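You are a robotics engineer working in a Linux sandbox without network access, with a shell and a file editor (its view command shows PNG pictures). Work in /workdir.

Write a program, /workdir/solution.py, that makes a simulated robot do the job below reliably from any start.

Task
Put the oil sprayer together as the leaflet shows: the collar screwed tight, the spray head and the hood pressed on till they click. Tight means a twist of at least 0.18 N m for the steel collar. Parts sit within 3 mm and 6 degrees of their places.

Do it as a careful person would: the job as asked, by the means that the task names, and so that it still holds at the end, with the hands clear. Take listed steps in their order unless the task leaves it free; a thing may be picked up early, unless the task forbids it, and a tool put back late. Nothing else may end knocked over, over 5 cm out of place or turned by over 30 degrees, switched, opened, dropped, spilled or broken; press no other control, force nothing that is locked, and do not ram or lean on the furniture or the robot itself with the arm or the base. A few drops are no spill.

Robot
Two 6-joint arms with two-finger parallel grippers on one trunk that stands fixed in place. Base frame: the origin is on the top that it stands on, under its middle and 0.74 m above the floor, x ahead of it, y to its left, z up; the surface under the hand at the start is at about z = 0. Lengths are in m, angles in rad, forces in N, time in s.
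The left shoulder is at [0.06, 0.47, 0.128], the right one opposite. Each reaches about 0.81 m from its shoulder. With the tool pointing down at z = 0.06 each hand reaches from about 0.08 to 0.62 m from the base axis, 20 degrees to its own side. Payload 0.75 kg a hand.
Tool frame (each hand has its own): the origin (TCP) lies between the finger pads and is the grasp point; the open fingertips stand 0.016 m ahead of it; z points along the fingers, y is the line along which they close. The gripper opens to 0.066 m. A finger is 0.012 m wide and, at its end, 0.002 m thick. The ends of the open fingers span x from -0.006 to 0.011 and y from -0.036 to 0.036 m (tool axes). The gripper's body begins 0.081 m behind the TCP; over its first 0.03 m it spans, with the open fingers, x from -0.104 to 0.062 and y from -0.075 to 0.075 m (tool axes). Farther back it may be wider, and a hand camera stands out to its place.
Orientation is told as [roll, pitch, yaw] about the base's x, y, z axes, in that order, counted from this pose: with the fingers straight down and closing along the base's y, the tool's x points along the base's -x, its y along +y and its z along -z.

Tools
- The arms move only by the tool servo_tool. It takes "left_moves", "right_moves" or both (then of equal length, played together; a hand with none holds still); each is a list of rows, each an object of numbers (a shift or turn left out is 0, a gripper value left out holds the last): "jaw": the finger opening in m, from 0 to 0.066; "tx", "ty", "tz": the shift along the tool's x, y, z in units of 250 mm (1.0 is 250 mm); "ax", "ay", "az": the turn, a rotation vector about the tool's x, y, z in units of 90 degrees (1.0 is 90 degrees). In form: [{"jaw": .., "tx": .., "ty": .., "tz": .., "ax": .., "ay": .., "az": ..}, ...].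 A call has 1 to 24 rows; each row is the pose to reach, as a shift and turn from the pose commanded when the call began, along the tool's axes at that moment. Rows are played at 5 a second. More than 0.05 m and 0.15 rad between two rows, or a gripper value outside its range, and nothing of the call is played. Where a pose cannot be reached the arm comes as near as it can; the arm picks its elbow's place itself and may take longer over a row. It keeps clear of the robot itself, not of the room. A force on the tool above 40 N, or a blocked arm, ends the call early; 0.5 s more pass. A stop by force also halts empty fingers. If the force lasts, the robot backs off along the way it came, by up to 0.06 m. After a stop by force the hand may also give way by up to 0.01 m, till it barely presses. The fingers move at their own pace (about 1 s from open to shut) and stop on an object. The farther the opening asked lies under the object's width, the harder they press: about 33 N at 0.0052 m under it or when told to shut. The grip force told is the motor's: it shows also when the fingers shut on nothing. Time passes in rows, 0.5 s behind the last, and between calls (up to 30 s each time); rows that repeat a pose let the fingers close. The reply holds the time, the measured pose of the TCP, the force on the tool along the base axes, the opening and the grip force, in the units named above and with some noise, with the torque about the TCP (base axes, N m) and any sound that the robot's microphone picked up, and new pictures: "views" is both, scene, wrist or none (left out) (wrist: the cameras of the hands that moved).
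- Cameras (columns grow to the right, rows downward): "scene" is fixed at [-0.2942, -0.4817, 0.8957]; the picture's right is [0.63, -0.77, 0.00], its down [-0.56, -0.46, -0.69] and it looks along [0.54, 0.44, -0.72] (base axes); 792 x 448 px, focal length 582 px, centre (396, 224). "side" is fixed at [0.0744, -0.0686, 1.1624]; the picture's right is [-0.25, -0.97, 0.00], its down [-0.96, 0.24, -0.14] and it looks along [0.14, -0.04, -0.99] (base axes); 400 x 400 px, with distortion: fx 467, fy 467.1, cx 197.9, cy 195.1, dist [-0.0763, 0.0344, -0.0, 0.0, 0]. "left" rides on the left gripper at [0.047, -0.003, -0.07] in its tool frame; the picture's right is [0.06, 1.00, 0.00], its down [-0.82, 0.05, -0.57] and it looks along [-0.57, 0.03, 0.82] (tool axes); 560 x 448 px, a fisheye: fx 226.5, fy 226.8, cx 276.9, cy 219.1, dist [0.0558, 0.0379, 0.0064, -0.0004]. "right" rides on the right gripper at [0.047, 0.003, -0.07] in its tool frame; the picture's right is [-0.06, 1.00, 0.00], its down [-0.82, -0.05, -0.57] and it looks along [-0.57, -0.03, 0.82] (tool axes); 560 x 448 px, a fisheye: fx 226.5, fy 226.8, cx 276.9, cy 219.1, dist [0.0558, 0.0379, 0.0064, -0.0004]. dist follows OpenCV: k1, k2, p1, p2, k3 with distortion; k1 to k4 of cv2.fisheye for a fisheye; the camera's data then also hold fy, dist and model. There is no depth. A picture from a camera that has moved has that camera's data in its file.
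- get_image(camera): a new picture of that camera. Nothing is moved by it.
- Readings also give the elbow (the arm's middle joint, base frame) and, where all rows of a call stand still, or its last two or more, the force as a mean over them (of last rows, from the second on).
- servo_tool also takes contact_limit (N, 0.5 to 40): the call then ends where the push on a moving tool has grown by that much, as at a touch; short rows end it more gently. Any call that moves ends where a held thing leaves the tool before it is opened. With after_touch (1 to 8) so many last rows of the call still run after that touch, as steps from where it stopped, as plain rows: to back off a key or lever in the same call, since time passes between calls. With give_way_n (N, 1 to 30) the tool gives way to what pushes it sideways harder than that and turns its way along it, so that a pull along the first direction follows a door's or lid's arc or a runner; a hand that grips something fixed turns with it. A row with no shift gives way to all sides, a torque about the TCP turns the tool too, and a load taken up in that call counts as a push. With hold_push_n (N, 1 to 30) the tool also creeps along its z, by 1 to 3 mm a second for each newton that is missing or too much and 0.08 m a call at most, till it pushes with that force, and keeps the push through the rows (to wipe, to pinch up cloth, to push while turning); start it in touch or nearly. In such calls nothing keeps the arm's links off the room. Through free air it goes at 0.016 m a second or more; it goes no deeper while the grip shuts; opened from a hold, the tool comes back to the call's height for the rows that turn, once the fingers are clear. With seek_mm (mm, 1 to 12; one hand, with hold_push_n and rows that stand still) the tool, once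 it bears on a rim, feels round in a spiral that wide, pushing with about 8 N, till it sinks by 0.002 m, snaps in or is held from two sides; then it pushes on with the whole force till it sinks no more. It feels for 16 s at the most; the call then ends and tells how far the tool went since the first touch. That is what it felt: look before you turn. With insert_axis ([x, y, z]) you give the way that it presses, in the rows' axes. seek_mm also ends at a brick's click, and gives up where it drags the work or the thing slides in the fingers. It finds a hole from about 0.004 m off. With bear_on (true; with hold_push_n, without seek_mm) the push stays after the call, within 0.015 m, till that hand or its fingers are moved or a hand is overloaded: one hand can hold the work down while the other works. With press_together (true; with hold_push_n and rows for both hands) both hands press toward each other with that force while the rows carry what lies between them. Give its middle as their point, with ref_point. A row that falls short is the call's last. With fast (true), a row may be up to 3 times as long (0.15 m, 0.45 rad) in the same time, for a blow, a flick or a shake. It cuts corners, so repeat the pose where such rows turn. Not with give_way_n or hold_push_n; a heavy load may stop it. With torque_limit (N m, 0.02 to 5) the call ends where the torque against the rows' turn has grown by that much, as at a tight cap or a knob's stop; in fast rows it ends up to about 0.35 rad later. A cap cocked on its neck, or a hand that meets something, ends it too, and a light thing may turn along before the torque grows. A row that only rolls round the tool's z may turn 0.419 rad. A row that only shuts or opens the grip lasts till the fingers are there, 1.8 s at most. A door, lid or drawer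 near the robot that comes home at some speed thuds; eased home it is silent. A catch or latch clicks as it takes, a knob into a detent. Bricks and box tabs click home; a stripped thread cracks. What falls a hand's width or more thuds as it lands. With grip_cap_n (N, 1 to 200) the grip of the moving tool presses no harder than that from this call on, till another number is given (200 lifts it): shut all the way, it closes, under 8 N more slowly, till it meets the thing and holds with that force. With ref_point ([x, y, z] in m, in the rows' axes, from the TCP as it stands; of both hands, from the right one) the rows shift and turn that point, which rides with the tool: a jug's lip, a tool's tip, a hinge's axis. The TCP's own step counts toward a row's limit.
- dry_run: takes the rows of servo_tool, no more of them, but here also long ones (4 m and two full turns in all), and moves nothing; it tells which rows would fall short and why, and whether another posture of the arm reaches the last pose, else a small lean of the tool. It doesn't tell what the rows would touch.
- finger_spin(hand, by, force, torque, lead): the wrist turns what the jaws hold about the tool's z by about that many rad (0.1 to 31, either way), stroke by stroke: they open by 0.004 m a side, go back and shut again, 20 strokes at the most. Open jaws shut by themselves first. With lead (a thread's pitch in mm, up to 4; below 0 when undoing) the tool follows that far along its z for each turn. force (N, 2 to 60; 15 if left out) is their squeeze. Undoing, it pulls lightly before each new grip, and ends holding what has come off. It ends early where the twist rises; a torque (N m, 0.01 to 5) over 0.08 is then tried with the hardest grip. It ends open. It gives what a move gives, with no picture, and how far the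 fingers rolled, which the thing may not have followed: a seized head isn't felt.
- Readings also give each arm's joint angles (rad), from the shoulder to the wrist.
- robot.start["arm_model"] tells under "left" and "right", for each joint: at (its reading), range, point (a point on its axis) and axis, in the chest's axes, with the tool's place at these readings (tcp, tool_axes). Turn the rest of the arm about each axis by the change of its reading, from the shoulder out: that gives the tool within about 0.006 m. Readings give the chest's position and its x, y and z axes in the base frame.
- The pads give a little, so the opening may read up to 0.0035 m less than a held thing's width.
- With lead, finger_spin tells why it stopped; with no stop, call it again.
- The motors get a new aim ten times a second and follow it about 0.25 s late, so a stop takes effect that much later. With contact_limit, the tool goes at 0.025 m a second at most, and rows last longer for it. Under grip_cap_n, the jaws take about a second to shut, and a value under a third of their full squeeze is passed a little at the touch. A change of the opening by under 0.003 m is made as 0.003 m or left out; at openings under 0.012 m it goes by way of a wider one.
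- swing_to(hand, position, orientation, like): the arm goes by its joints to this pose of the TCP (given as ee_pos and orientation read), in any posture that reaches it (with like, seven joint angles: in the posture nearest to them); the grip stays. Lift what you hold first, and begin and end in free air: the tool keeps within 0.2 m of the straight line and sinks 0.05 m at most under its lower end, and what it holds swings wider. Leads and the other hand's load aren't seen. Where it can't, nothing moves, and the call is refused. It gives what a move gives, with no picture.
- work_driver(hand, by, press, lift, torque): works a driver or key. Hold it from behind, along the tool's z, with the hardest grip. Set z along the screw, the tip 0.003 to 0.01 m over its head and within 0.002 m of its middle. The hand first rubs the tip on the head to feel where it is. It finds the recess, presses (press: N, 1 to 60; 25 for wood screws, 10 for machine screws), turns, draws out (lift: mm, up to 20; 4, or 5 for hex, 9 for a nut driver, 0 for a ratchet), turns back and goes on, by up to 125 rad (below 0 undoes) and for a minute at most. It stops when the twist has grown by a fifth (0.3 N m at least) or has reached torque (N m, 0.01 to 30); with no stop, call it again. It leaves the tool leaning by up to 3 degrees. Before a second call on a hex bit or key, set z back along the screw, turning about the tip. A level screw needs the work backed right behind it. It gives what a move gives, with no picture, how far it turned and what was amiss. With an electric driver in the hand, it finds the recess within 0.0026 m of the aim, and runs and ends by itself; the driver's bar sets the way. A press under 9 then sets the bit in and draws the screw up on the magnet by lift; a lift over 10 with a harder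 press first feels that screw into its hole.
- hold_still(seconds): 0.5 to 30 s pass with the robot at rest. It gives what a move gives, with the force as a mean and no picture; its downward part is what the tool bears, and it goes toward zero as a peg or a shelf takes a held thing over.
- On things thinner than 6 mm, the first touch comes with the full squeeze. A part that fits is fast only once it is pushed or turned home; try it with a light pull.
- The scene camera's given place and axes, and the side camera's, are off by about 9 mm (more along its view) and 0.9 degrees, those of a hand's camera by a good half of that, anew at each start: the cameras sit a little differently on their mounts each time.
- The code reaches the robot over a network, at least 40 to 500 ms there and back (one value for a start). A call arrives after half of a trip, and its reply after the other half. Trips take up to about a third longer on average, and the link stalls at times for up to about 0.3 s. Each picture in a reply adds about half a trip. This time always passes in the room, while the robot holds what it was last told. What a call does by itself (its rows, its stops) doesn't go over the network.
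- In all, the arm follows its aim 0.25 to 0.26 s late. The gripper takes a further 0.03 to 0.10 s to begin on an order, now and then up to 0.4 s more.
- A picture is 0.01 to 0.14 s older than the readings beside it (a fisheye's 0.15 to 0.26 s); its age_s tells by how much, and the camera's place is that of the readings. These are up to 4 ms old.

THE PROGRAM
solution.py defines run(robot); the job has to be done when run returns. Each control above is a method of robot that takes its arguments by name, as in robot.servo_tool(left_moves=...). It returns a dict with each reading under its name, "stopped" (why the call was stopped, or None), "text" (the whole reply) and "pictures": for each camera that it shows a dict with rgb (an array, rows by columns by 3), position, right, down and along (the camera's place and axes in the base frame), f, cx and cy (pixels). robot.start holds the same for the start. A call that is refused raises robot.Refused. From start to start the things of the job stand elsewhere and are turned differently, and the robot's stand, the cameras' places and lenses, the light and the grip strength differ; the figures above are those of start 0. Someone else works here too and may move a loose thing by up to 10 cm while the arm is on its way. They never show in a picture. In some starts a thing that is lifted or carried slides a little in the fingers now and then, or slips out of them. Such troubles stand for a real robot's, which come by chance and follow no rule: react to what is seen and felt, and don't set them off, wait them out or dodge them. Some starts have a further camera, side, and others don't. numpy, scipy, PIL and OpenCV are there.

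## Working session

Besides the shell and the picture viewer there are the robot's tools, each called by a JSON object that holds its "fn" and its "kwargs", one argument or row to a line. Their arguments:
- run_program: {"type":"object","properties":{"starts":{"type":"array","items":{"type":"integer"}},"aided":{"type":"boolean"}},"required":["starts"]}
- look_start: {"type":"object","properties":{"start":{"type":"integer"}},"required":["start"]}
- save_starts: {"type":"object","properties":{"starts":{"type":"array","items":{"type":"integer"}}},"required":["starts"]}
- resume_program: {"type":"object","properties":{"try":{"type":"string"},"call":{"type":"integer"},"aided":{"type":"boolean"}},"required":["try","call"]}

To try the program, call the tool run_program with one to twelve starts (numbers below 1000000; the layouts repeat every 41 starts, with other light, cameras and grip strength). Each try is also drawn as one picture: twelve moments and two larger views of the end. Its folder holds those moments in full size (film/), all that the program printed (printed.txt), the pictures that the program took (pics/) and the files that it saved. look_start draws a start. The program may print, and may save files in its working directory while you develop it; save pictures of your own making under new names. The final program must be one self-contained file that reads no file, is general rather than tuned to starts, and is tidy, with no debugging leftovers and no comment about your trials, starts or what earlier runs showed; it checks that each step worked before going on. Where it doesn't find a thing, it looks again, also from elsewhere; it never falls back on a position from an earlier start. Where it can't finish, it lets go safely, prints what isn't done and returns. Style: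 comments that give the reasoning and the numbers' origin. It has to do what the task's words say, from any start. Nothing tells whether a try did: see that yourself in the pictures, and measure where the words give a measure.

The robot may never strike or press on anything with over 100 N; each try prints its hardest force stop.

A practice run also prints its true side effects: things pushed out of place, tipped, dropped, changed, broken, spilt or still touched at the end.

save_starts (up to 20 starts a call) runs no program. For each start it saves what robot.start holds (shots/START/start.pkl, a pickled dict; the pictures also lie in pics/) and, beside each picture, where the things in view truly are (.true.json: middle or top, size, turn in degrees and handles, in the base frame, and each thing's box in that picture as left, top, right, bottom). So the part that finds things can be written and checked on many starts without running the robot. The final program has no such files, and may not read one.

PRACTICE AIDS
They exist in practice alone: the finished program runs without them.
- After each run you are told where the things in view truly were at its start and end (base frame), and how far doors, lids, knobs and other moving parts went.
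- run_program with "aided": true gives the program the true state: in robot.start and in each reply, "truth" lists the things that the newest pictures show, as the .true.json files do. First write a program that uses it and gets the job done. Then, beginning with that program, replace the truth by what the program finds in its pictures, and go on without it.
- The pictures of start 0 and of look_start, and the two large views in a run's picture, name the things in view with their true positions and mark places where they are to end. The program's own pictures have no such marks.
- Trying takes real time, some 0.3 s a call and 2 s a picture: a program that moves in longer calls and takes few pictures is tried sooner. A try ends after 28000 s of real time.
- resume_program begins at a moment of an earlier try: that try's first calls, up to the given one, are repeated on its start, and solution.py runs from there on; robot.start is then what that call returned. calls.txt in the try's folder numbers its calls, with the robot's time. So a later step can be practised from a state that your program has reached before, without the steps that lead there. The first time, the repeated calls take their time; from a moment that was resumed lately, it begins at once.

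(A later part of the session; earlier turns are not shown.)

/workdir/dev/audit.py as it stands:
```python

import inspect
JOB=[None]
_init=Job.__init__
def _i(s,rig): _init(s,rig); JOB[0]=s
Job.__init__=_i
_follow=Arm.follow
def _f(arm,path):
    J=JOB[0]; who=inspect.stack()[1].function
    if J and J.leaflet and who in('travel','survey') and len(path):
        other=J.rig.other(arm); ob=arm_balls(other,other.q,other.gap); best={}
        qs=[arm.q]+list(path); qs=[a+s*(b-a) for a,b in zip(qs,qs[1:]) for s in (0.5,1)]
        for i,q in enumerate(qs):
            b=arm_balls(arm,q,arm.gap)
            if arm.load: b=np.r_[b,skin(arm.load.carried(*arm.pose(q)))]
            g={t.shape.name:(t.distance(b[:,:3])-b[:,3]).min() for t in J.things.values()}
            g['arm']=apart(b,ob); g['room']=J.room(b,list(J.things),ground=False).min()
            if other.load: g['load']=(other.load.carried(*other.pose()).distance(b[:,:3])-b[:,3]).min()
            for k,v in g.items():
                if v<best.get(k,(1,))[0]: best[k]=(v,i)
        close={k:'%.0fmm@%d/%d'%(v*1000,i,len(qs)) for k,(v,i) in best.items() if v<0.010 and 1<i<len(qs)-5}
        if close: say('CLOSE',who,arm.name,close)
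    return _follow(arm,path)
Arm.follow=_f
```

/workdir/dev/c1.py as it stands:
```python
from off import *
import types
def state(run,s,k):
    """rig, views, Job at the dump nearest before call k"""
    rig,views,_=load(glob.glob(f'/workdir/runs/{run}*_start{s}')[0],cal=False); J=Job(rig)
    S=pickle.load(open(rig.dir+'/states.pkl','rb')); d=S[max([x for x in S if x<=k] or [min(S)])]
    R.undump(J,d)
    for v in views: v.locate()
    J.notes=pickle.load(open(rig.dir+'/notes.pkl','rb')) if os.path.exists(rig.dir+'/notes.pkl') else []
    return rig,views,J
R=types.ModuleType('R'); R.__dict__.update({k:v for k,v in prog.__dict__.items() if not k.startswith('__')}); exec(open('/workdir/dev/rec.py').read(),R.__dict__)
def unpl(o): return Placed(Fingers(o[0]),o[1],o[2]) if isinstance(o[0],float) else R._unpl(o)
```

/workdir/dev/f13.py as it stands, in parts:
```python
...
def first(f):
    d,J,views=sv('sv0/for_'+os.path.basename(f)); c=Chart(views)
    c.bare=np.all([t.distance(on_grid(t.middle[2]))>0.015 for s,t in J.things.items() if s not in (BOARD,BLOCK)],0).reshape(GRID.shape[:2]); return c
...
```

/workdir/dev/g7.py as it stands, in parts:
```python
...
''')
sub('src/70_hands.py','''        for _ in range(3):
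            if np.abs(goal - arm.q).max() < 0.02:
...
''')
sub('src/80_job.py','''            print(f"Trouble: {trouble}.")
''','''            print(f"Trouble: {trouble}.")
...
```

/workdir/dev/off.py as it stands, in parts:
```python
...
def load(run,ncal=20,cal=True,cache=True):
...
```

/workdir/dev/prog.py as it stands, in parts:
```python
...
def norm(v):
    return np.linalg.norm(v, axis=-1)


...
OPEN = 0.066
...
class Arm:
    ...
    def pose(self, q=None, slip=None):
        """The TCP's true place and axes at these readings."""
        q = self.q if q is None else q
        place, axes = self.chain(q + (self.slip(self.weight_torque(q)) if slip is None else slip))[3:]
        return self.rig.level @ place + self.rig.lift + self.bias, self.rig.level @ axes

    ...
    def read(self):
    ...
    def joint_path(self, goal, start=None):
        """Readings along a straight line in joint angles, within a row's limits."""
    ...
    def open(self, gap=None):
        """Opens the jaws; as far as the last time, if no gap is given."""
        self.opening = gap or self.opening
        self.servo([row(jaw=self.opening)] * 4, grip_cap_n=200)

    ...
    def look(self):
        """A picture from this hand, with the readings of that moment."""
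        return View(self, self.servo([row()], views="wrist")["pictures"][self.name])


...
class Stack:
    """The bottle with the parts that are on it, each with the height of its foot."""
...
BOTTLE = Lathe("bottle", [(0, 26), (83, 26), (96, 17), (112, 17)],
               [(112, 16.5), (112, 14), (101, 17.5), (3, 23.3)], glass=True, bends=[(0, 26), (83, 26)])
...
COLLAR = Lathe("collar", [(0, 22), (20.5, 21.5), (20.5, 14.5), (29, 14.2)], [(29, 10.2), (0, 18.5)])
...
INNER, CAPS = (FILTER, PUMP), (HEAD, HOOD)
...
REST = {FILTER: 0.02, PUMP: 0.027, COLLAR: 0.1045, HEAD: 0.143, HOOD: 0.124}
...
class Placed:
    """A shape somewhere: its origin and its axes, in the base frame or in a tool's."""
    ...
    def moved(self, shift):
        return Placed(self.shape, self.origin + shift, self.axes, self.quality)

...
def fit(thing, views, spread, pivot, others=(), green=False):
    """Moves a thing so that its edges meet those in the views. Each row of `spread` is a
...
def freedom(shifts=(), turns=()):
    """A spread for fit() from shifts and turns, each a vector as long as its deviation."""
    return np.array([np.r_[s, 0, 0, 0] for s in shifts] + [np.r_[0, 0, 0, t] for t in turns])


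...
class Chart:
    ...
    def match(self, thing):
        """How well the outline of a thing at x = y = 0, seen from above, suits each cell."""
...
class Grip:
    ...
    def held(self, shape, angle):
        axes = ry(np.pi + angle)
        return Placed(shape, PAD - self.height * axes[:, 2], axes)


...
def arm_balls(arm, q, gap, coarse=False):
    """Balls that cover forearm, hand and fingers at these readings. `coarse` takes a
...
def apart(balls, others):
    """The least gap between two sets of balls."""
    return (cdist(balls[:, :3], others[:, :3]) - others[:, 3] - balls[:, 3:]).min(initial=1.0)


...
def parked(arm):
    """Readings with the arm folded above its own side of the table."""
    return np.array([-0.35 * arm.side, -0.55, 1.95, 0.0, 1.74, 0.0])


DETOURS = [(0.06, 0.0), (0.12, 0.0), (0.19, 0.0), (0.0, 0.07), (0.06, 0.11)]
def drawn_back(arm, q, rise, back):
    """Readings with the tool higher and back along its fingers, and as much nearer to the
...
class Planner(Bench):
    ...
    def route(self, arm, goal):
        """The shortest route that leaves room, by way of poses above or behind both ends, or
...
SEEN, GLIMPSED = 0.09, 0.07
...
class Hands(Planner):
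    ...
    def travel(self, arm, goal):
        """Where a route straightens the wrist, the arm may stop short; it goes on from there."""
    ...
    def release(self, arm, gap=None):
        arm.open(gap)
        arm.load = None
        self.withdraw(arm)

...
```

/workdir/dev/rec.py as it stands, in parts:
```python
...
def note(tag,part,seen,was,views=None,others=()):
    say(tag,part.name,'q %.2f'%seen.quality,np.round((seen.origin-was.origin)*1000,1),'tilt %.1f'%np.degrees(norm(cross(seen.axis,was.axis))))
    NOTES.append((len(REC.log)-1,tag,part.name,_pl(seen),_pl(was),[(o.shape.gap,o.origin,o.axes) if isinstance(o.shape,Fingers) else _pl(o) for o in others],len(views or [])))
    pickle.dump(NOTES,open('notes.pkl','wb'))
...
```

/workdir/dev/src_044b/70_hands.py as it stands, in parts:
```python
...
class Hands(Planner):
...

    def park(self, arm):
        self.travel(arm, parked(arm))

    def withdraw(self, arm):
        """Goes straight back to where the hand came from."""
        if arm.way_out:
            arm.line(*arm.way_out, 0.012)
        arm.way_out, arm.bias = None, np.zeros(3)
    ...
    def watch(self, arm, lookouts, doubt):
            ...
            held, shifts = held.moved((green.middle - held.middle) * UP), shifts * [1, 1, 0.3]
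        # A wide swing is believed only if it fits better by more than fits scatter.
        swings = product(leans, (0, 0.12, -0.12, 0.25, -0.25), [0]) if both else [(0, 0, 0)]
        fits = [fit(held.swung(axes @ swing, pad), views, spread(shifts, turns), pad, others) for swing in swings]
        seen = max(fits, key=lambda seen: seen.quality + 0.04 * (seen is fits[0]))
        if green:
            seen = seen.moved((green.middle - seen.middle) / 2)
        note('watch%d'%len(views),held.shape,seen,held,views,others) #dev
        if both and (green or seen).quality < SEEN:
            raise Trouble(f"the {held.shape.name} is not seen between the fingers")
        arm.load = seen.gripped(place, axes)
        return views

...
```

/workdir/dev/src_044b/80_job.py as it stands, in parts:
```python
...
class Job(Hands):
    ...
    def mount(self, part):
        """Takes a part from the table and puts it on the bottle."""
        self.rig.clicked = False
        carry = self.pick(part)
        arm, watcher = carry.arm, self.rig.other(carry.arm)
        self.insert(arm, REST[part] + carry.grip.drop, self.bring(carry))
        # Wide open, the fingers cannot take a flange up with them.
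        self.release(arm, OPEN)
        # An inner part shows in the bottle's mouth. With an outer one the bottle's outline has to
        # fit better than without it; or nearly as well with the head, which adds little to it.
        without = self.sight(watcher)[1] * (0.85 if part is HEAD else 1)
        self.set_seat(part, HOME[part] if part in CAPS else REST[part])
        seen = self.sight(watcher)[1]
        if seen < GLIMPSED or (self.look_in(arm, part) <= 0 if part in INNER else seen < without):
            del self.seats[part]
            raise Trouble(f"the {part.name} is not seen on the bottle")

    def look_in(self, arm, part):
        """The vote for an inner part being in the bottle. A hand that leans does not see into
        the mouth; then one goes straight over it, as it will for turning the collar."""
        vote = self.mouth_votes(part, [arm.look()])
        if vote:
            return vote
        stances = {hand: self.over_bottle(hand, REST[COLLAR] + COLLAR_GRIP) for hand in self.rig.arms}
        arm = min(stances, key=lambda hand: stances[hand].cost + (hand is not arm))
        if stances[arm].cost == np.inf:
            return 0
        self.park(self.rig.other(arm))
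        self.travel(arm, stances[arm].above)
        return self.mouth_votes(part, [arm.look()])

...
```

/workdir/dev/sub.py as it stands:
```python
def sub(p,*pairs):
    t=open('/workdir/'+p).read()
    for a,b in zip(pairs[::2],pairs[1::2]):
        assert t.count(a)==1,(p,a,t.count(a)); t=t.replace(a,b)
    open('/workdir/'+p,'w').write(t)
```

```bash
cd /workdir/dev; python3 - <<'EOF'
from sub import sub
sub('src/80_job.py',
'''        self.release(arm, OPEN)
''','''        self.release(arm, OPEN)
        if part is COLLAR:
            self.trace_bottle(arm)
''',
'''    def look_in(self, arm, part):
''','''    def trace_bottle(self, arm):
        """The collar can cling to a finger as the jaws open, and draw the bottle along by up to
        the finger's 12 mm of travel. The hand sees that; under 4 mm it may be the arm's own error."""
        bottle, view, sideways = self.things[BOTTLE], arm.look(), arm.pose()[1][:, 1] * [1, 1, 0]
        guess = Placed(Stack({**self.seats, COLLAR: REST[COLLAR]}), bottle.origin, bottle.axes)
        seen = max((fit(guess.moved(shift * sideways), [view], freedom(0.003 * np.eye(3)[:2]), guess.middle)
                    for shift in (0, 0.009, -0.009)), key=lambda seen: seen.quality)
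        note('trace',BOTTLE,seen,guess) #dev
        if seen.quality > SEEN and norm(seen.origin - bottle.origin) > 0.004:
            self.things[BOTTLE] = bottle.moved(seen.origin - bottle.origin)

    def look_in(self, arm, part):
''')
EOF
cat main.py; cat ../build.py; ls
```

```text
run=recorded(run)
"""python3 build.py [run:call] [tail.py ...]: concatenates src/ (and dev tails) into solution.py; no arguments: the final program"""
import glob,sys
t=''.join(open(f).read() for f in sorted(glob.glob('/workdir/src/*.py')))
open('/workdir/dev/prog.py','w').write(t)
args=sys.argv[1:]
if args:
    rp=None
    if ':' in args[0]: a,b=args.pop(0).split(':'); rp=(a,int(b))
    t+=f'\nREPLAY={rp!r}\n'
else: t=''.join(l for l in t.splitlines(True) if not l.rstrip().endswith('#dev'))
for a in args: t+='\n'+open(a).read()
open('/workdir/solution.py','w').write(t.rstrip('\n')+'\n')
compile(t,'s','exec')
__pycache__
a.txt
a1.py
a10.py
a2.py
a3.py
a4.py
a5.py
a6.py
a7.py
a8.py
a9.py
after.pkl
audit.py
b.txt
b1.py
b2.py
b3.py
b4.py
b5.py
b6.py
b7.py
b8.py
b9.py
base.py
c1.py
c2.py
c3.py
c4.py
c5.py
c6.py
c7.py
c8.py
cal.py
calls.pkl
cam.py
cands0.pkl
cands1.pkl
d1.py
d10.py
d11.py
d12.py
d13.py
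d14.py
d15.py
d16.py
d2.py
d3.py
d4.py
d5.py
d6.py
d7.py
d8.py
d9.py
dark0.pkl
dark1.pkl
e1.py
e10.py
e11.py
e12.py
e13.py
e2.py
e3.py
e4.py
e5.py
e6.py
e7.py
e8.py
e9.py
f1.py
f10.py
f11.py
f12.py
f13.py
f14.py
f15.py
f16.py
f17.py
f18.py
f19.py
f2.py
f20.py
f3.py
f4.py
f5.py
f6.py
f7.py
f8.py
f9.py
fault.py
final_038.py
fits.pkl
g1.py
g2.py
g3.py
g4.py
g5.py
g6.py
g7.py
g8.py
g9.py
h1.py
h2.py
h3.py
h4.py
h5.py
h6.py
h7.py
h8.py
h9.py
heads.pkl
k1.py
k2.py
k3.py
k4.py
k5.py
k6.py
kin.py
l0.txt
l1.txt
lay41.py
m0.pkl
m0.txt
m1.py
m1.txt
m16.pkl
m8.pkl
main.py
o.sh
off.py
p0.pkl
p1.py
p16.pkl
p2.py
p3.py
p4.py
p5.py
p8.pkl
play.py
plot.py
prog.py
qs.pkl
rec.py
sfm0.py
sfm1.py
sfm2.py
sol_045.py
src_028
src_031
src_032
src_033
src_034
src_036
src_038
src_041
src_043
src_044
src_044b
sub.py
sum.py
sv
sv0
t1.py
t10.py
t11.py
t12.py
t13.py
t14.py
t15.py
t16.py
t17.py
t18.py
t19.py
t2.py
t20.py
t21.py
t22.py
t23.py
t3.py
t4.py
t5.py
t6.py
t7.py
t8.py
t9.py
t_survey.py
t_util.py
watch23.pkl
watch26.pkl
watch27.pkl
wedge.npy
```

```bash
cd /workdir; python3 build.py 045_start206:219 dev/rec.py dev/audit.py dev/main.py; tail -3 solution.py
```

```text
Arm.follow=_f

run=recorded(run)
```

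{"fn": "resume_program", "kwargs": {
  "try": "045_start206",
  "call": 219
}}

```text
start 206: the program ran to its end; ended at 873 s after 142 calls; force stops 0; side effects: none; picture: runs/048_start206/film.png
truly, at the start (base frame, m): glass sprayer bottle middle [0.432, 0.243, 0.068], turned 58.0 degrees; steel filter tube middle [0.353, 0.064, 0.059], turned 164.0 degrees; white spray pump middle [0.446, -0.029, 0.023], turned 44.0 degrees; steel collar middle [0.436, -0.146, 0.027], turned -44.0 degrees; green spray head middle [0.229, -0.204, 0.022], turned -118.0 degrees; pale green hood middle [0.426, 0.092, 0.032], turned 34.0 degrees; drying block middle [0.346, 0.16, 0.032], turned -92.0 degrees; small maple board middle [0.342, -0.005, 0.006], turned -92.0 degrees; oil sprayer leaflet middle [0.618, 0.034, 0.133], turned -90.0 degrees
truly, at the end (base frame, m): glass sprayer bottle middle [0.243, 0.003, 0.068], turned -75.0 degrees; steel filter tube middle [0.243, 0.002, 0.079], turned 150.0 degrees; steel collar middle [0.243, 0.003, 0.125], turned -40.0 degrees; green spray head middle [0.243, 0.002, 0.157], turned 167.0 degrees; pale green hood middle [0.243, 0.003, 0.152], turned 79.0 degrees; drying block middle [0.346, 0.16, 0.032], turned -92.0 degrees
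Trouble: the collar is not seen at its place.
The oil sprayer is put together.
```

```bash
cd /workdir; sed -n '/^\[219\]/,$p' runs/048_start206/out.txt | head -30
```

```text
[219] lower 0.104 [  0.    0.  105.8] [2. 3. 0.]
[222] trace bottle q 0.19 [-9.9  5.1  0. ] tilt 0.0
[223] sight bottle q 0.09 [-0.1 -2.   1.2] tilt 0.0
[224] sight bottle q 0.18 [ 0.2 -2.6  1.9] tilt 0.2
[224] screw cost 2.8 left [0.24   0.0016 0.0842] [ 0.3619  0.9308 -0.0508]
[230] sight bottle q 0.16 [-1.9 -0.1  3.8] tilt 0.2
[232] holds right p [240.5  -0.2  80.5] gap 50.5
[235] down bottle q 0.19 [ 2.  -1.2  0.9] tilt 0.0
[237] down bottle q 0.19 [-0.   0.1  0.8] tilt 0.0
[242] stroke turned 2.40 twist 0.02 gap 42.9 [243.4074   4.135  141.6025] False
[245] stroke turned 4.79 twist 0.03 gap 42.0 [243.5947   4.0658 140.2968] False
[248] stroke turned 7.17 twist 0.1 gap 43.2 [242.6901   3.7558 139.5897] False
[251] stroke turned 9.56 twist 0.09 gap 41.8 [242.3978   4.1841 138.1691] False
[254] stroke turned 11.96 twist 0.05 gap 43.2 [242.9004   4.5781 135.1789] False
[257]    #257 servo_tool stopped=stopped in row 8 (left hand): the torque grew by the amount asked; the commanded pose is now the measured one  {}
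[257] stroke turned 12.65 twist -0.23 gap 41.8 [243.7247   4.954  135.5025] True
[258] twist 0.11
[259] twist 0.23
[260] twist 0.28
[261] twist 0.33
[262] twist 0.32
[263] twist 0.41
[264] twist 0.42
[265] twist 0.38
[266] twist 0.45
[267] twist 0.44
[268] twist 0.44
[269] twist 0.42
[270] twist 0.44
[271] twist 0.41
```

```bash
cd /workdir; python3 build.py dev/rec.py dev/audit.py dev/main.py; cp -r src dev/src_049
```

```text
(no output)
```

{"fn": "run_program", "kwargs": {
  "starts": [211,212,213,214,215,216,217]
}}

```text
start 211: the program ran to its end; ended at 974 s after 384 calls; force stops 0; side effects: none; picture: runs/049_start211/film.png
truly, at the start (base frame, m): glass sprayer bottle middle [0.268, 0.0, 0.068], turned -90.0 degrees; steel filter tube middle [0.299, 0.075, 0.059], turned 65.0 degrees; white spray pump middle [0.421, -0.043, 0.023], turned 28.0 degrees; steel collar middle [0.424, 0.024, 0.027], turned 63.0 degrees; green spray head middle [0.174, -0.133, 0.022], turned -116.0 degrees; pale green hood middle [0.311, -0.147, 0.032], turned 108.0 degrees; drying block middle [0.308, 0.165, 0.032], turned -90.0 degrees; small maple board middle [0.308, 0.0, 0.006], turned -90.0 degrees; oil sprayer leaflet middle [0.563, 0.0, 0.133], turned -90.0 degrees
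truly, at the end (base frame, m): glass sprayer bottle middle [0.266, -0.001, 0.068], turned -91.0 degrees; steel filter tube middle [0.266, -0.001, 0.079], turned 93.0 degrees; white spray pump middle [0.266, -0.001, 0.098], turned 129.0 degrees; steel collar middle [0.266, -0.001, 0.125], turned 9.0 degrees; green spray head middle [0.266, -0.001, 0.157], turned -161.0 degrees; pale green hood middle [0.266, -0.001, 0.152], turned 105.0 degrees; drying block middle [0.308, 0.165, 0.032], turned -90.0 degrees
Trouble: the pump is not seen between the fingers.
Trouble: there is no free way for the left arm.
The oil sprayer is put together.

start 212: the program ran to its end; ended at 717 s after 289 calls; force stops 0; side effects: none; picture: runs/049_start212/film.png
truly, at the start (base frame, m): glass sprayer bottle middle [0.317, -0.04, 0.068], turned 176.0 degrees; steel filter tube middle [0.437, 0.126, 0.059], turned -50.0 degrees; white spray pump middle [0.441, 0.065, 0.023], turned -102.0 degrees; steel collar middle [0.457, -0.007, 0.027], turned 8.0 degrees; green spray head middle [0.251, 0.121, 0.022], turned -19.0 degrees; pale green hood middle [0.363, -0.113, 0.032], turned -43.0 degrees; drying block middle [0.348, 0.202, 0.032], turned -90.0 degrees; small maple board middle [0.347, 0.037, 0.006], turned -90.0 degrees; oil sprayer leaflet middle [0.621, 0.018, 0.133], turned -88.0 degrees
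truly, at the end (base frame, m): glass sprayer bottle middle [0.251, -0.001, 0.068], turned 115.0 degrees; steel filter tube middle [0.251, -0.001, 0.079], turned -76.0 degrees; white spray pump middle [0.25, -0.001, 0.098], turned 16.0 degrees; steel collar middle [0.251, -0.001, 0.125], turned 28.0 degrees; green spray head middle [0.25, -0.001, 0.157], turned -34.0 degrees; pale green hood middle [0.251, -0.001, 0.152], turned -58.0 degrees; drying block middle [0.348, 0.202, 0.032], turned -90.0 degrees
The oil sprayer is put together.

start 213: the program ran to its end; ended at 775 s after 292 calls; force stops 0; side effects: none; picture: runs/049_start213/film.png
truly, at the start (base frame, m): glass sprayer bottle middle [0.26, -0.079, 0.068], turned -42.0 degrees; steel filter tube middle [0.316, 0.024, 0.059], turned -80.0 degrees; white spray pump middle [0.389, 0.058, 0.023], turned 11.0 degrees; steel collar middle [0.424, -0.046, 0.027], turned -14.0 degrees; green spray head middle [0.239, 0.075, 0.022], turned 98.0 degrees; pale green hood middle [0.399, -0.174, 0.032], turned 48.0 degrees; drying block middle [0.308, 0.115, 0.032], turned -90.0 degrees; small maple board middle [0.308, -0.05, 0.006], turned -90.0 degrees; oil sprayer leaflet middle [0.57, 0.003, 0.133], turned -88.0 degrees
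truly, at the end (base frame, m): glass sprayer bottle middle [0.205, -0.044, 0.068], turned -76.0 degrees; steel filter tube middle [0.205, -0.044, 0.079], turned -70.0 degrees; white spray pump middle [0.205, -0.044, 0.098], turned -136.0 degrees; steel collar middle [0.205, -0.044, 0.125], turned -149.0 degrees; green spray head middle [0.205, -0.044, 0.157], turned 8.0 degrees; pale green hood middle [0.205, -0.044, 0.152], turned 33.0 degrees; drying block middle [0.308, 0.115, 0.032], turned -90.0 degrees; small maple board middle [0.308, -0.05, 0.006], turned -90.0 degrees
The oil sprayer is put together.

start 214: the program ran to its end; ended at 690 s after 286 calls; force stops 0; side effects: none; picture: runs/049_start214/film.png
truly, at the start (base frame, m): glass sprayer bottle middle [0.168, -0.061, 0.068], turned 33.0 degrees; steel filter tube middle [0.299, -0.159, 0.059], turned -22.0 degrees; white spray pump middle [0.28, 0.239, 0.023], turned 150.0 degrees; steel collar middle [0.328, -0.096, 0.027], turned 167.0 degrees; green spray head middle [0.049, -0.116, 0.01], turned 75.0 degrees; pale green hood middle [0.227, 0.019, 0.032], turned -128.0 degrees; oil sprayer leaflet middle [0.477, -0.05, 0.133], turned -88.0 degrees; drying block middle [0.208, 0.165, 0.032], turned -90.0 degrees; small maple board middle [0.208, 0.0, 0.006], turned -90.0 degrees
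truly, at the end (base frame, m): glass sprayer bottle middle [0.162, -0.032, 0.068], turned 42.0 degrees; steel filter tube middle [0.161, -0.032, 0.079], turned -46.0 degrees; white spray pump middle [0.161, -0.032, 0.098], turned -27.0 degrees; steel collar middle [0.162, -0.032, 0.125], turned 3.0 degrees; green spray head middle [0.161, -0.032, 0.157], turned 120.0 degrees; pale green hood middle [0.162, -0.032, 0.152], turned -114.0 degrees; drying block middle [0.208, 0.165, 0.032], turned -90.0 degrees
The oil sprayer is put together.

start 215: the program ran to its end; ended at 789 s after 299 calls; force stops 0; side effects: none; picture: runs/049_start215/film.png
truly, at the start (base frame, m): glass sprayer bottle middle [0.164, -0.158, 0.068], turned 107.0 degrees; steel filter tube middle [0.237, -0.111, 0.059], turned 103.0 degrees; white spray pump middle [0.209, 0.206, 0.076], turned -90.0 degrees; steel collar middle [0.303, 0.091, 0.027], turned -162.0 degrees; green spray head middle [0.104, -0.053, 0.022], turned 142.0 degrees; pale green hood middle [0.25, -0.229, 0.032], turned -12.0 degrees; oil sprayer leaflet middle [0.473, 0.027, 0.133], turned -90.0 degrees; small maple board middle [0.208, 0.0, 0.006], turned -90.0 degrees; drying block middle [0.208, 0.165, 0.032], turned -90.0 degrees
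truly, at the end (base frame, m): glass sprayer bottle middle [0.247, -0.002, 0.068], turned 150.0 degrees; steel filter tube middle [0.247, -0.002, 0.079], turned 89.0 degrees; white spray pump middle [0.247, -0.001, 0.098], turned -94.0 degrees; steel collar middle [0.247, -0.002, 0.125], turned 80.0 degrees; green spray head middle [0.247, -0.001, 0.157], turned 142.0 degrees; pale green hood middle [0.247, -0.002, 0.152], turned 3.0 degrees; drying block middle [0.208, 0.166, 0.032], turned -90.0 degrees
The oil sprayer is put together.

start 216: the program ran to its end; ended at 821 s after 361 calls; force stops 0; side effects: none; picture: runs/049_start216/film.png
truly, at the start (base frame, m): glass sprayer bottle middle [0.212, 0.0, 0.068], turned -90.0 degrees; steel filter tube middle [0.296, -0.047, 0.059], turned -12.0 degrees; white spray pump middle [0.32, 0.173, 0.023], turned 150.0 degrees; steel collar middle [0.323, 0.118, 0.027], turned 104.0 degrees; green spray head middle [0.133, 0.031, 0.022], turned -89.0 degrees; pale green hood middle [0.286, -0.212, 0.032], turned 77.0 degrees; small maple board middle [0.252, 0.0, 0.006], turned -90.0 degrees; drying block middle [0.251, 0.165, 0.032], turned -90.0 degrees; oil sprayer leaflet middle [0.515, 0.019, 0.133], turned -88.0 degrees
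truly, at the end (base frame, m): glass sprayer bottle middle [0.212, -0.004, 0.068], turned -93.0 degrees; steel filter tube middle [0.212, -0.004, 0.079], turned -78.0 degrees; white spray pump middle [0.212, -0.004, 0.098], turned -79.0 degrees; steel collar middle [0.212, -0.004, 0.125], turned 62.0 degrees; green spray head middle [0.212, -0.004, 0.157], turned -65.0 degrees; pale green hood middle [0.212, -0.004, 0.152], turned -15.0 degrees; drying block middle [0.251, 0.165, 0.032], turned -90.0 degrees
Trouble: the collar is not seen at its place.
The oil sprayer is put together.

start 217: the program ran to its end; ended at 868 s after 301 calls; force stops 0; side effects: none; picture: runs/049_start217/film.png
truly, at the start (base frame, m): glass sprayer bottle middle [0.22, -0.157, 0.068], turned 128.0 degrees; steel filter tube middle [0.3, 0.246, 0.059], turned 140.0 degrees; white spray pump middle [0.263, 0.145, 0.023], turned -75.0 degrees; steel collar middle [0.366, -0.074, 0.027], turned -138.0 degrees; green spray head middle [0.188, 0.025, 0.022], turned -125.0 degrees; pale green hood middle [0.331, 0.11, 0.032], turned 84.0 degrees; oil sprayer leaflet middle [0.517, 0.001, 0.133], turned -92.0 degrees; small maple board middle [0.242, 0.065, 0.006], turned -87.0 degrees; drying block middle [0.232, 0.229, 0.032], turned -87.0 degrees
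truly, at the end (base frame, m): glass sprayer bottle middle [0.265, 0.001, 0.068], turned 143.0 degrees; steel filter tube middle [0.264, 0.001, 0.079], turned 61.0 degrees; white spray pump middle [0.265, 0.001, 0.098], turned -26.0 degrees; steel collar middle [0.265, 0.001, 0.125], turned -34.0 degrees; green spray head middle [0.265, 0.001, 0.157], turned 85.0 degrees; pale green hood middle [0.265, 0.001, 0.152], turned 69.0 degrees; drying block middle [0.232, 0.23, 0.032], turned -87.0 degrees; small maple board middle [0.242, 0.065, 0.006], turned -87.0 degrees
The oil sprayer is put together.
```

```bash
cd /workdir; grep -E "CLOSE|TROUBLE|trace" runs/049_*/out.txt
```

```text
runs/049_start211/out.txt:[111] TROUBLE the pump is not seen between the fingers
runs/049_start211/out.txt:[236] trace bottle q 0.16 [-0.5 -2.2  0. ] tilt 0.0
runs/049_start211/out.txt:[312] TROUBLE there is no free way for the left arm
runs/049_start212/out.txt:[175] trace bottle q 0.19 [-0.2  1.2  0. ] tilt 0.0
runs/049_start212/out.txt:[257] CLOSE travel right {'bottle': '9mm@3/36'}
runs/049_start213/out.txt:[173] trace bottle q 0.17 [0.2 2.7 0. ] tilt 0.0
runs/049_start214/out.txt:[170] trace bottle q 0.18 [ 2.  -0.6  0. ] tilt 0.0
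runs/049_start215/out.txt:[56] CLOSE travel right {'filter tube': '9mm@7/20'}
runs/049_start215/out.txt:[175] trace bottle q 0.19 [ 0.  -0.3  0. ] tilt 0.0
runs/049_start216/out.txt:[133] TROUBLE the collar is not seen at its place
runs/049_start216/out.txt:[214] trace bottle q 0.19 [ 0.3 -1.8 -0. ] tilt 0.0
runs/049_start217/out.txt:[171] trace bottle q 0.16 [ 0.8 -0.7  0. ] tilt 0.0
```

```bash
cd /workdir; grep -B12 -A12 TROUBLE runs/049_start211/out.txt | cut -c1-200; cd dev; cat k4.py; python3 k4.py 049:211:111
```

```text
[85] lower 0.035 [-1.1 -0.6 34.4] [ 0.6 -1.3 -1. ]
[88] sight bottle q 0.17 [-0.5 -0.5  2.9] tilt 0.2
[89] sight bottle q 0.16 [-0.3 -1.1  1.7] tilt 0.5
[90] mouth filter tube [1.6]
[90] mount pump cost 5.0 right 0.099 [-0.9848  0.     -0.1736]
[96] down pump q 0.50 [-0.2 -0.1 -0.8] tilt 0.3
[98] down pump q 0.46 [ 0.  -0.  -0.1] tilt 0.0
[101] gripped right p [437.4 -73.3  39.2] gap 14.7
[104] lookouts 3.8 5.2 cost 5.3 5.6
[107] sight bottle q 0.16 [1.4 0.4 2.6] tilt 0.2
[111] sight bottle q 0.14 [-1.3 -0.4  2.5] tilt 0.0
[111] watch2 pump q 0.08 [15.  33.7  9.6] tilt 17.8
[111] TROUBLE the pump is not seen between the fingers
[162] search hood merit 0.544 ('standing', array([ 0.31  , -0.1422,  0.0323]), 0.52, dict_values([]))
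[162] search spray head merit 0.420 ('standing', array([ 0.1722, -0.1306,  0.0217]), 0.34, dict_values([]))
[162] search bottle merit 0.185 ('standing', array([0.2634, 0.0035, 0.0701]), 0.23, dict_values([0.0, 0.02]))
[162] search pump merit 0.317 ('lying', array([ 0.241 , -0.1962,  0.0242]), 0.42, dict_values([]))
[162] search collar merit 0.148 ('standing', array([0.42  , 0.0307, 0.0276]), 0.2, dict_values([]))
[162] mouth pump [1.79 1.76 1.53 2.24 2.05 1.28 1.53 1.91 1.91 1.26 1.65]
[162] bottle [(np.float64(9.5), None), (np.float64(13.1), array([ 0.2118, -0.0118])), (np.float64(13.2), array([ 0.2506, -0.0024])), (np.float64(13.6), array([ 0.2906, -0.0024])), (np.float64(13.5), a
[162] mount pump cost 2.3 right 0.099 [-0.6428  0.     -0.766 ]
[165] down pump q 0.48 [ 0.1 -0.3 -1.5] tilt 0.8
[167] down pump q 0.43 [ 0.2  0.2 -0.7] tilt 0.1
[169] gripped right p [ 265.4 -237.9   36.5] gap 14.5
[172] lookouts 3.6 5.0 cost 5.8 5.3
--
[304] poised [  0.4  -0.3 148.4]
[305] sight bottle q 0.16 [ 1.8 -0.   0.6] tilt 0.3
[305] fingers [0.  0.  1.7]
[305] watch1 spray head q 0.36 [-0.  -0.  -0.1] tilt 0.0
[305] off 0.5
[306] poised [  0.6   0.3 148.2]
[307] lower 0.143 [ -0.6   0.2 143.6] [ 6.6 13.4  8.5]
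[308]    #308 servo_tool stopped=None  {'heard': 'snap'}
[308] press 12 True [ -0.7  -0.5 136.1] [2.5 6.4 1.1]
[311] sight bottle q 0.15 [ 1.8 -0.1  0.7] tilt 0.2
[312] sight bottle q 0.18 [ 2.7 -0.5  0.3] tilt 0.4
[312] mount hood cost 1.0 right 0.02 [-0.1736  0.     -0.9848]
[312] TROUBLE there is no free way for the left arm
[355] search hood merit 0.571 ('standing', array([ 0.3101, -0.1425,  0.0323]), 0.54, dict_values([]))
[355] search bottle merit 0.156 ('standing', array([0.2629, 0.0011, 0.0903]), 0.2, dict_values([0.0, 0.02, 0.027, 0.0985, 0.1355]))
[355] bottle [(np.float64(1.0), None), (np.float64(4.5), array([ 0.2122, -0.0087])), (np.float64(4.5), array([0.2506, 0.0024])), (np.float64(4.6), array([0.29  , 0.0025])), (np.float64(4.5), array([0.
[355] mount hood cost 1.0 right 0.02 [-0.1736  0.     -0.9848]
[358] down hood q 0.47 [-0.5  0.4  0.9] tilt 0.0
[360] down hood q 0.41 [-0.1  0.2 -0.2] tilt 0.0
[362] gripped right p [ 309.3 -141.1   43.5] gap 36.3
[364] lookouts 4.0 5.0 cost 5.6 6.1
[366] sight bottle q 0.16 [-0.2 -1.2  0.5] tilt 0.3
[369] sight bottle q 0.14 [-0.2 -1.3  1.6] tilt 0.2
[369] fingers [ 0.5  0.9 -1. ]
[369] watch2 hood q 0.31 [-0.3 -0.5  1.2] tilt 1.1
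"""k4.py RUN:START:call,... draws held part, fingers and bottle fits of a watch"""
from c1 import *
ims=[];lab=[]
for a in sys.argv[1:]:
    run,s,ks=a.split(':'); rig,views,J=state(run,s,int(ks.split(',')[0]))
    for k in map(int,ks.split(',')):
        for kk,tag,name,seen,was,others,n in J.notes:
            if kk==k and tag.startswith('watch'):
                th=unpl(seen); b=unpl(others[1]); f=unpl(others[0])
                for v in [v for v in views if v.k<=k][-max(n,1):]:
                    v.locate(); v.free
                    sg=[x for x in J.notes if x[0]==v.k and x[1]=='sight'][0]; s0,s1=unpl(sg[4]),unpl(sg[3]); v.centre=v.centre+s0.at(s0.shape.length)-s1.at(s0.shape.length)
                    for cur in ([],[np.concatenate(outline_pts(x,v,0.002)) for x in (th,b,f)]):
                        ims.append(crop(v,th.origin,227*float(os.environ.get("W",0.05))/norm(v.centre-th.origin),520,cur,1.3)[::-1,::-1].copy()); lab.append(f'{s} {k} {tag} {name[:6]} {th.quality:.2f}')
ims=ims[::2]+ims[1::2]; lab=lab[::2]+lab[1::2]
show(ims,len(ims)//2,labels=lab)
```

View /workdir/v.png

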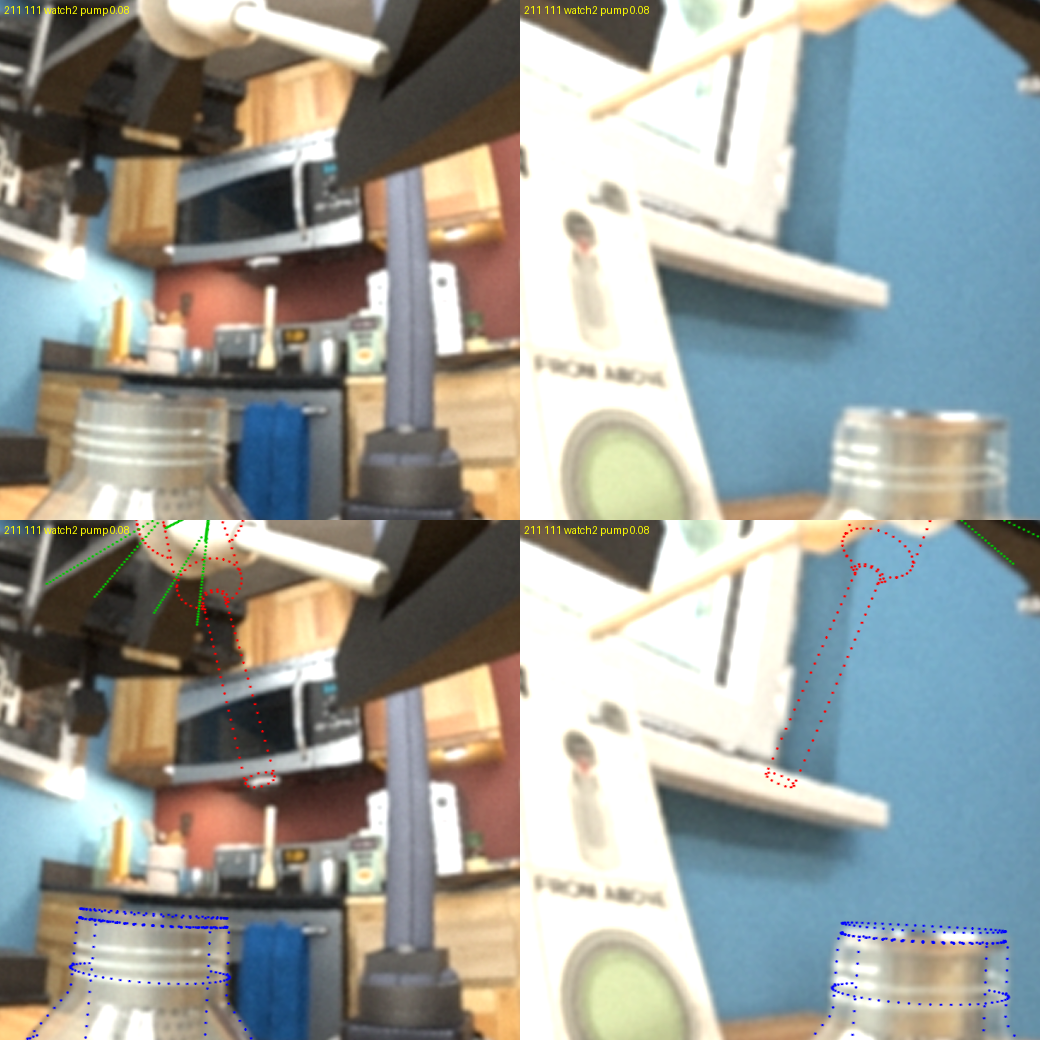

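```bash
cd /workdir; python3 - <<'EOF'
import glob,re,collections,numpy as np
D=collections.defaultdict(list)
for f in sorted(glob.glob('runs/0[34]*/out.txt')):
    if int(f[5:8])<33: continue
    for l in open(f):
        m=re.match(r'\[(\d+)\] watch2 (.*) q ([\d.-]+) \[(.*)\] tilt ([\d.]+)',l)
        if m: D[m[2]].append((float(m[3]),float(m[5]),f[5:17],m[1]))
for k,v in D.items():
    v.sort(); print(k,len(v),'median',np.median([x[0] for x in v])); print('  lowest',v[:6]); print('  most tilted',sorted(v,key=lambda x:-x[1])[:6])
EOF
```

```text
filter tube 79 median 0.24
  lowest [(0.17, 0.7, '043_start198', '81'), (0.19, 0.5, '044_start199', '102'), (0.19, 0.7, '037_start175', '65'), (0.19, 1.6, '043_start194', '87'), (0.19, 1.7, '035_start152', '157'), (0.2, 0.1, '042_start191', '82')]
  most tilted [(0.25, 10.6, '041_start183', '80'), (0.22, 5.7, '049_start216', '66'), (0.21, 3.7, '036_start166', '84'), (0.24, 3.6, '042_start190', '82'), (0.24, 3.2, '042_start188', '78'), (0.29, 3.0, '034_start161', '67')]
pump 81 median 0.24
  lowest [(0.05, 1.7, '037_start175', '98'), (0.08, 17.8, '049_start211', '111'), (0.12, 20.6, '043_start196', '117'), (0.14, 1.0, '037_start175', '170'), (0.16, 0.2, '037_start170', '106'), (0.16, 0.7, '036_start164', '116')]
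  most tilted [(0.12, 20.6, '043_start196', '117'), (0.08, 17.8, '049_start211', '111'), (0.23, 17.5, '041_start182', '118'), (0.23, 9.4, '049_start217', '120'), (0.21, 5.2, '043_start196', '126'), (0.23, 5.1, '043_start190', '119')]
collar 86 median 0.195
  lowest [(0.1, 2.8, '042_start190', '156'), (0.12, 0.3, '035_start152', '320'), (0.12, 0.6, '045_start210', '150'), (0.13, 6.4, '041_start183', '155'), (0.14, 1.0, '042_start191', '154'), (0.15, 0.1, '044_start199', '237')]
  most tilted [(0.13, 6.4, '041_start183', '155'), (0.18, 4.6, '035_start152', '337'), (0.15, 4.3, '035_start158', '313'), (0.16, 3.9, '033_start148', '204'), (0.17, 3.9, '049_start217', '160'), (0.21, 3.9, '034_start156', '220')]
spray head 121 median 0.23
  lowest [(0.02, 0.4, '043_start197', '273'), (0.06, 0.8, '033_start153', '370'), (0.11, 0.2, '042_start190', '274'), (0.12, 1.4, '042_start190', '299'), (0.14, 0.2, '045_start208', '235'), (0.14, 1.0, '036_start162', '239')]
  most tilted [(0.23, 3.9, '035_start143', '380'), (0.18, 3.5, '033_start151', '280'), (0.18, 3.1, '042_start190', '393'), (0.24, 3.1, '041_start141', '256'), (0.22, 3.0, '048_start206', '308'), (0.21, 2.8, '033_start154', '230')]
hood 76 median 0.275
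  lowest [(0.13, 1.3, '034_start159', '267'), (0.19, 1.4, '037_start174', '258'), (0.19, 1.9, '044_start201', '257'), (0.2, 0.2, '034_start155', '289'), (0.2, 1.3, '045_start209', '269'), (0.21, 0.5, '049_start212', '271')]
  most tilted [(0.24, 4.1, '033_start149', '257'), (0.25, 3.6, '045_start206', '394'), (0.27, 2.8, '042_start186', '287'), (0.31, 2.5, '045_start207', '340'), (0.25, 2.3, '043_start190', '267'), (0.26, 2.0, '034_start156', '319')]
```

```bash
cd /workdir/dev; cat > p2.py <<'EOF'
from c1 import *
import time
rig,views,J=state('049',211,312)
log=pickle.load(open(rig.dir+'/log.pkl','rb'))
def at(k):
    rig.reply=log[k][2]
    for a in rig.arms: a.read()
L,Rr=rig.arms
at(312)
print(J.things[BOTTLE].origin)
print('L',L.q,L.pose()[0],L.pose()[1][:,2],'R',Rr.q,Rr.pose()[0],Rr.pose()[1][:,2])
g=parked(L)
oth=arm_balls(Rr,Rr.q,Rr.gap,True)
stops=[L.q,g,parked(L)]+[drawn_back(L,q,r,b) for q in (L.q,g) for r,b in DETOURS]
def room(q): return round(J.room(arm_balls(L,q,L.gap)).min()*1000), round(apart(arm_balls(L,q,L.gap,True),oth)*1000)
for i,s in enumerate(stops[:8]): print(i,np.round(s,2),room(s))
for a,b in [(0,1),(0,3),(0,4),(0,5),(0,6),(0,7),(3,1),(4,1),(5,1),(6,1),(7,1)]:
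    p=L.joint_path(stops[b],stops[a]); rs=np.array([room(q) for q in p]); print(a,b,rs.min(0))
print(J.route(Rr,parked(Rr)) is not None)
EOF
python3 p2.py; grep -E "mount spray|lookouts" ../runs/049_start211/out.txt
```

```text
[0.2624 0.0013 0.012 ]
L [-1.6882  0.1242  2.0368  1.4512  0.9961 -2.0754] [0.1924 0.0407 0.1816] [ 0.8307 -0.4289 -0.3549] R [ 1.1514  0.4367  1.1023 -0.0088  1.4598  0.132 ] [0.2629 0.0014 0.1893] [ 0.0846  0.1412 -0.9864]
0 [-1.69  0.12  2.04  1.45  1.   -2.08] (19, 27)
1 [-0.35 -0.55  1.95  0.    1.74  0.  ] (124, 244)
2 [-0.35 -0.55  1.95  0.    1.74  0.  ] (124, 244)
3 [-1.69  0.03  1.93  1.35  1.03 -1.86] (35, -2)
4 [-1.69 -0.03  1.79  1.26  1.08 -1.64] (44, 0)
5 [-1.69 -0.04  1.58  1.17  1.17 -1.41] (55, 16)
6 [-1.88  0.03  2.07  1.34  1.16 -2.04] (-8, 64)
7 [-1.99 -0.08  1.93  1.24  1.34 -1.82] (2, 85)
0 1 [36 -7]
0 3 [25 -2]
0 4 [ 25 -11]
0 5 [23 -3]
0 6 [-8 36]
0 7 [-6 28]
3 1 [ 45 -24]
4 1 [ 56 -10]
5 1 [69 -3]
6 1 [12 34]
7 1 [17 51]
True
[61] lookouts 1.2 2.4 cost 5.7 6.0
[104] lookouts 3.8 5.2 cost 5.3 5.6
[172] lookouts 3.6 5.0 cost 5.8 5.3
[218] lookouts 1.2 2.4 cost 5.8 6.1
[285] mount spray head cost 1.5 right 0.0125 [-0.1736  0.     -0.9848]
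[295] lookouts 4.2 5.8 cost 5.2 6.4
[364] lookouts 4.0 5.0 cost 5.6 6.1
```

```bash
cd /workdir; python3 - <<'EOF'
import glob,re,collections,numpy as np
D=collections.defaultdict(list)
for f in sorted(glob.glob('runs/0[34]*/out.txt')):
    if int(f[5:8])<33: continue
    for l in open(f):
        m=re.match(r'\[(\d+)\] watch1 (.*) q ([\d.-]+) \[(.*)\] tilt ([\d.]+)',l)
        if m: D[m[2]].append((float(m[3]),float(m[5]),f[5:17],m[1]))
for k,v in D.items():
    v.sort(); print(k,len(v),'median',np.median([x[0] for x in v])); print('  lowest',v[:7])
EOF
grep -c "no free way" runs/0[34]*/out.txt | grep -v ":0"; sed -n '/^\[117\]/,/^\[140\]/p' runs/043_start196/out.txt
```

```text
filter tube 79 median 0.26
  lowest [(0.14, 0.1, '044_start199', '109'), (0.15, 0.0, '049_start214', '84'), (0.15, 0.3, '043_start198', '86'), (0.15, 0.6, '043_start194', '90'), (0.16, 0.3, '042_start191', '84'), (0.16, 0.3, '044_start204', '82'), (0.17, 0.1, '034_start157', '83')]
pump 79 median 0.25
  lowest [(0.12, 0.2, '045_start203', '118'), (0.13, 0.0, '036_start162', '123'), (0.13, 0.0, '044_start203', '123'), (0.14, 0.1, '033_start148', '124'), (0.15, 0.1, '044_start202', '106'), (0.15, 0.6, '042_start188', '115'), (0.16, 0.2, '037_start173', '120')]
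collar 86 median 0.21
  lowest [(0.09, 0.5, '035_start152', '343'), (0.1, 0.0, '043_start196', '169'), (0.1, 0.7, '035_start145', '288'), (0.1, 1.6, '041_start183', '159'), (0.11, 0.1, '035_start152', '306'), (0.12, 0.0, '044_start199', '241'), (0.13, 0.0, '045_start210', '154')]
spray head 119 median 0.24
  lowest [(0.11, 0.1, '042_start190', '1120'), (0.12, 0.1, '041_start183', '288'), (0.13, 0.1, '043_start197', '257'), (0.13, 0.7, '033_start153', '360'), (0.14, 0.0, '037_start173', '239'), (0.14, 0.0, '042_start190', '632'), (0.14, 0.1, '043_start196', '254')]
hood 76 median 0.305
  lowest [(0.06, 0.1, '034_start159', '272'), (0.14, 0.0, '045_start206', '397'), (0.17, 0.0, '048_start206', '348'), (0.21, 0.0, '043_start197', '481'), (0.22, 0.4, '035_start141', '630'), (0.23, 0.2, '049_start213', '279'), (0.23, 0.3, '042_start186', '289')]
runs/030_start137/out.txt:9
runs/044_start203/out.txt:1
runs/049_start211/out.txt:1
[117] sight bottle q 0.15 [0.6 3.4 1. ] tilt 0.4
[117] watch2 pump q 0.12 [-38.4  -3.1   7.3] tilt 20.6
[118] lower 0.119 [  1.2   1.2 117.5] [-0.4  0.1 -2.6]
[121] poised [ -0.1   0.1 116.7]
[122] sight bottle q 0.15 [0.8 3.3 1. ] tilt 0.4
[122] watch1 pump q 0.19 [ 2.2 -1.4 -0.3] tilt 1.2
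[122] off 2.6
[124] sight bottle q 0.15 [0.6 3.3 1. ] tilt 0.4
[126] sight bottle q 0.16 [-1.7  4.   0.6] tilt 0.4
[126] watch2 pump q 0.21 [-4.5 -5.8 -1.8] tilt 5.2
[127] lower 0.119 [  0.8   0.1 117.4] [ 2.2 -2.7  0. ]
[128] poised [  0.3   0.1 117.4]
[129] sight bottle q 0.15 [-1.6  3.8  0.6] tilt 0.4
[129] watch1 pump q 0.27 [-0.5 -0.1  2. ] tilt 0.2
[129] off 0.3
[133] poised [ -0.4   0.3 117.8]
[134] lower 0.106 [ -0.4   0.1 106.3] [ 3.4 -6.2  0.6]
[135] lower 0.090 [ 0.8 -0.7 92.6] [  7.2 -10.7   4.7]
[136] lower 0.077 [-1.1  0.  76.1] [ 2.2 -2.7  0.3]
[137] lower 0.069 [-0.9  0.9 66.9] [  5.4 -10.7   1.8]
[139] poised [-0.   0.3 67.1]
[140] lower 0.056 [-0.4  0.1 56.9] [-6.   8.6 -6.7]
```

```bash
cd /workdir/dev; python3 - <<'EOF'
from sub import sub
sub('src/70_hands.py',
'''    def park(self, arm):
        self.travel(arm, parked(arm))
''','''    def park(self, arm):
        """The other hand may shut this one in; if it is free, it makes way first."""
        other = self.rig.other(arm)
        if not (other.load or other.way_out) and self.route(arm, parked(arm)) is None:
            self.travel(other, parked(other))
        self.travel(arm, parked(arm))
''',
'''        if both and (green or seen).quality < SEEN:
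''','''        # One view alone may show too little of a short part, but never of a long one.
        if (both or held.shape in INNER) and (green or seen).quality < SEEN:
''')
EOF
cd ..; python3 build.py dev/rec.py dev/audit.py dev/main.py; cp -r src dev/src_050; cat dev/audit.py | head -30
```

```text
import inspect
JOB=[None]
_init=Job.__init__
def _i(s,rig): _init(s,rig); JOB[0]=s
Job.__init__=_i
_follow=Arm.follow
def _f(arm,path):
    J=JOB[0]; who=inspect.stack()[1].function
    if J and J.leaflet and who in('travel','survey') and len(path):
        other=J.rig.other(arm); ob=arm_balls(other,other.q,other.gap); best={}
        qs=[arm.q]+list(path); qs=[a+s*(b-a) for a,b in zip(qs,qs[1:]) for s in (0.5,1)]
        for i,q in enumerate(qs):
            b=arm_balls(arm,q,arm.gap)
            if arm.load: b=np.r_[b,skin(arm.load.carried(*arm.pose(q)))]
            g={t.shape.name:(t.distance(b[:,:3])-b[:,3]).min() for t in J.things.values()}
            g['arm']=apart(b,ob); g['room']=J.room(b,list(J.things),ground=False).min()
            if other.load: g['load']=(other.load.carried(*other.pose()).distance(b[:,:3])-b[:,3]).min()
            for k,v in g.items():
                if v<best.get(k,(1,))[0]: best[k]=(v,i)
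        close={k:'%.0fmm@%d/%d'%(v*1000,i,len(qs)) for k,(v,i) in best.items() if v<0.010 and 1<i<len(qs)-5}
        if close: say('CLOSE',who,arm.name,close)
    return _follow(arm,path)
Arm.follow=_f
```

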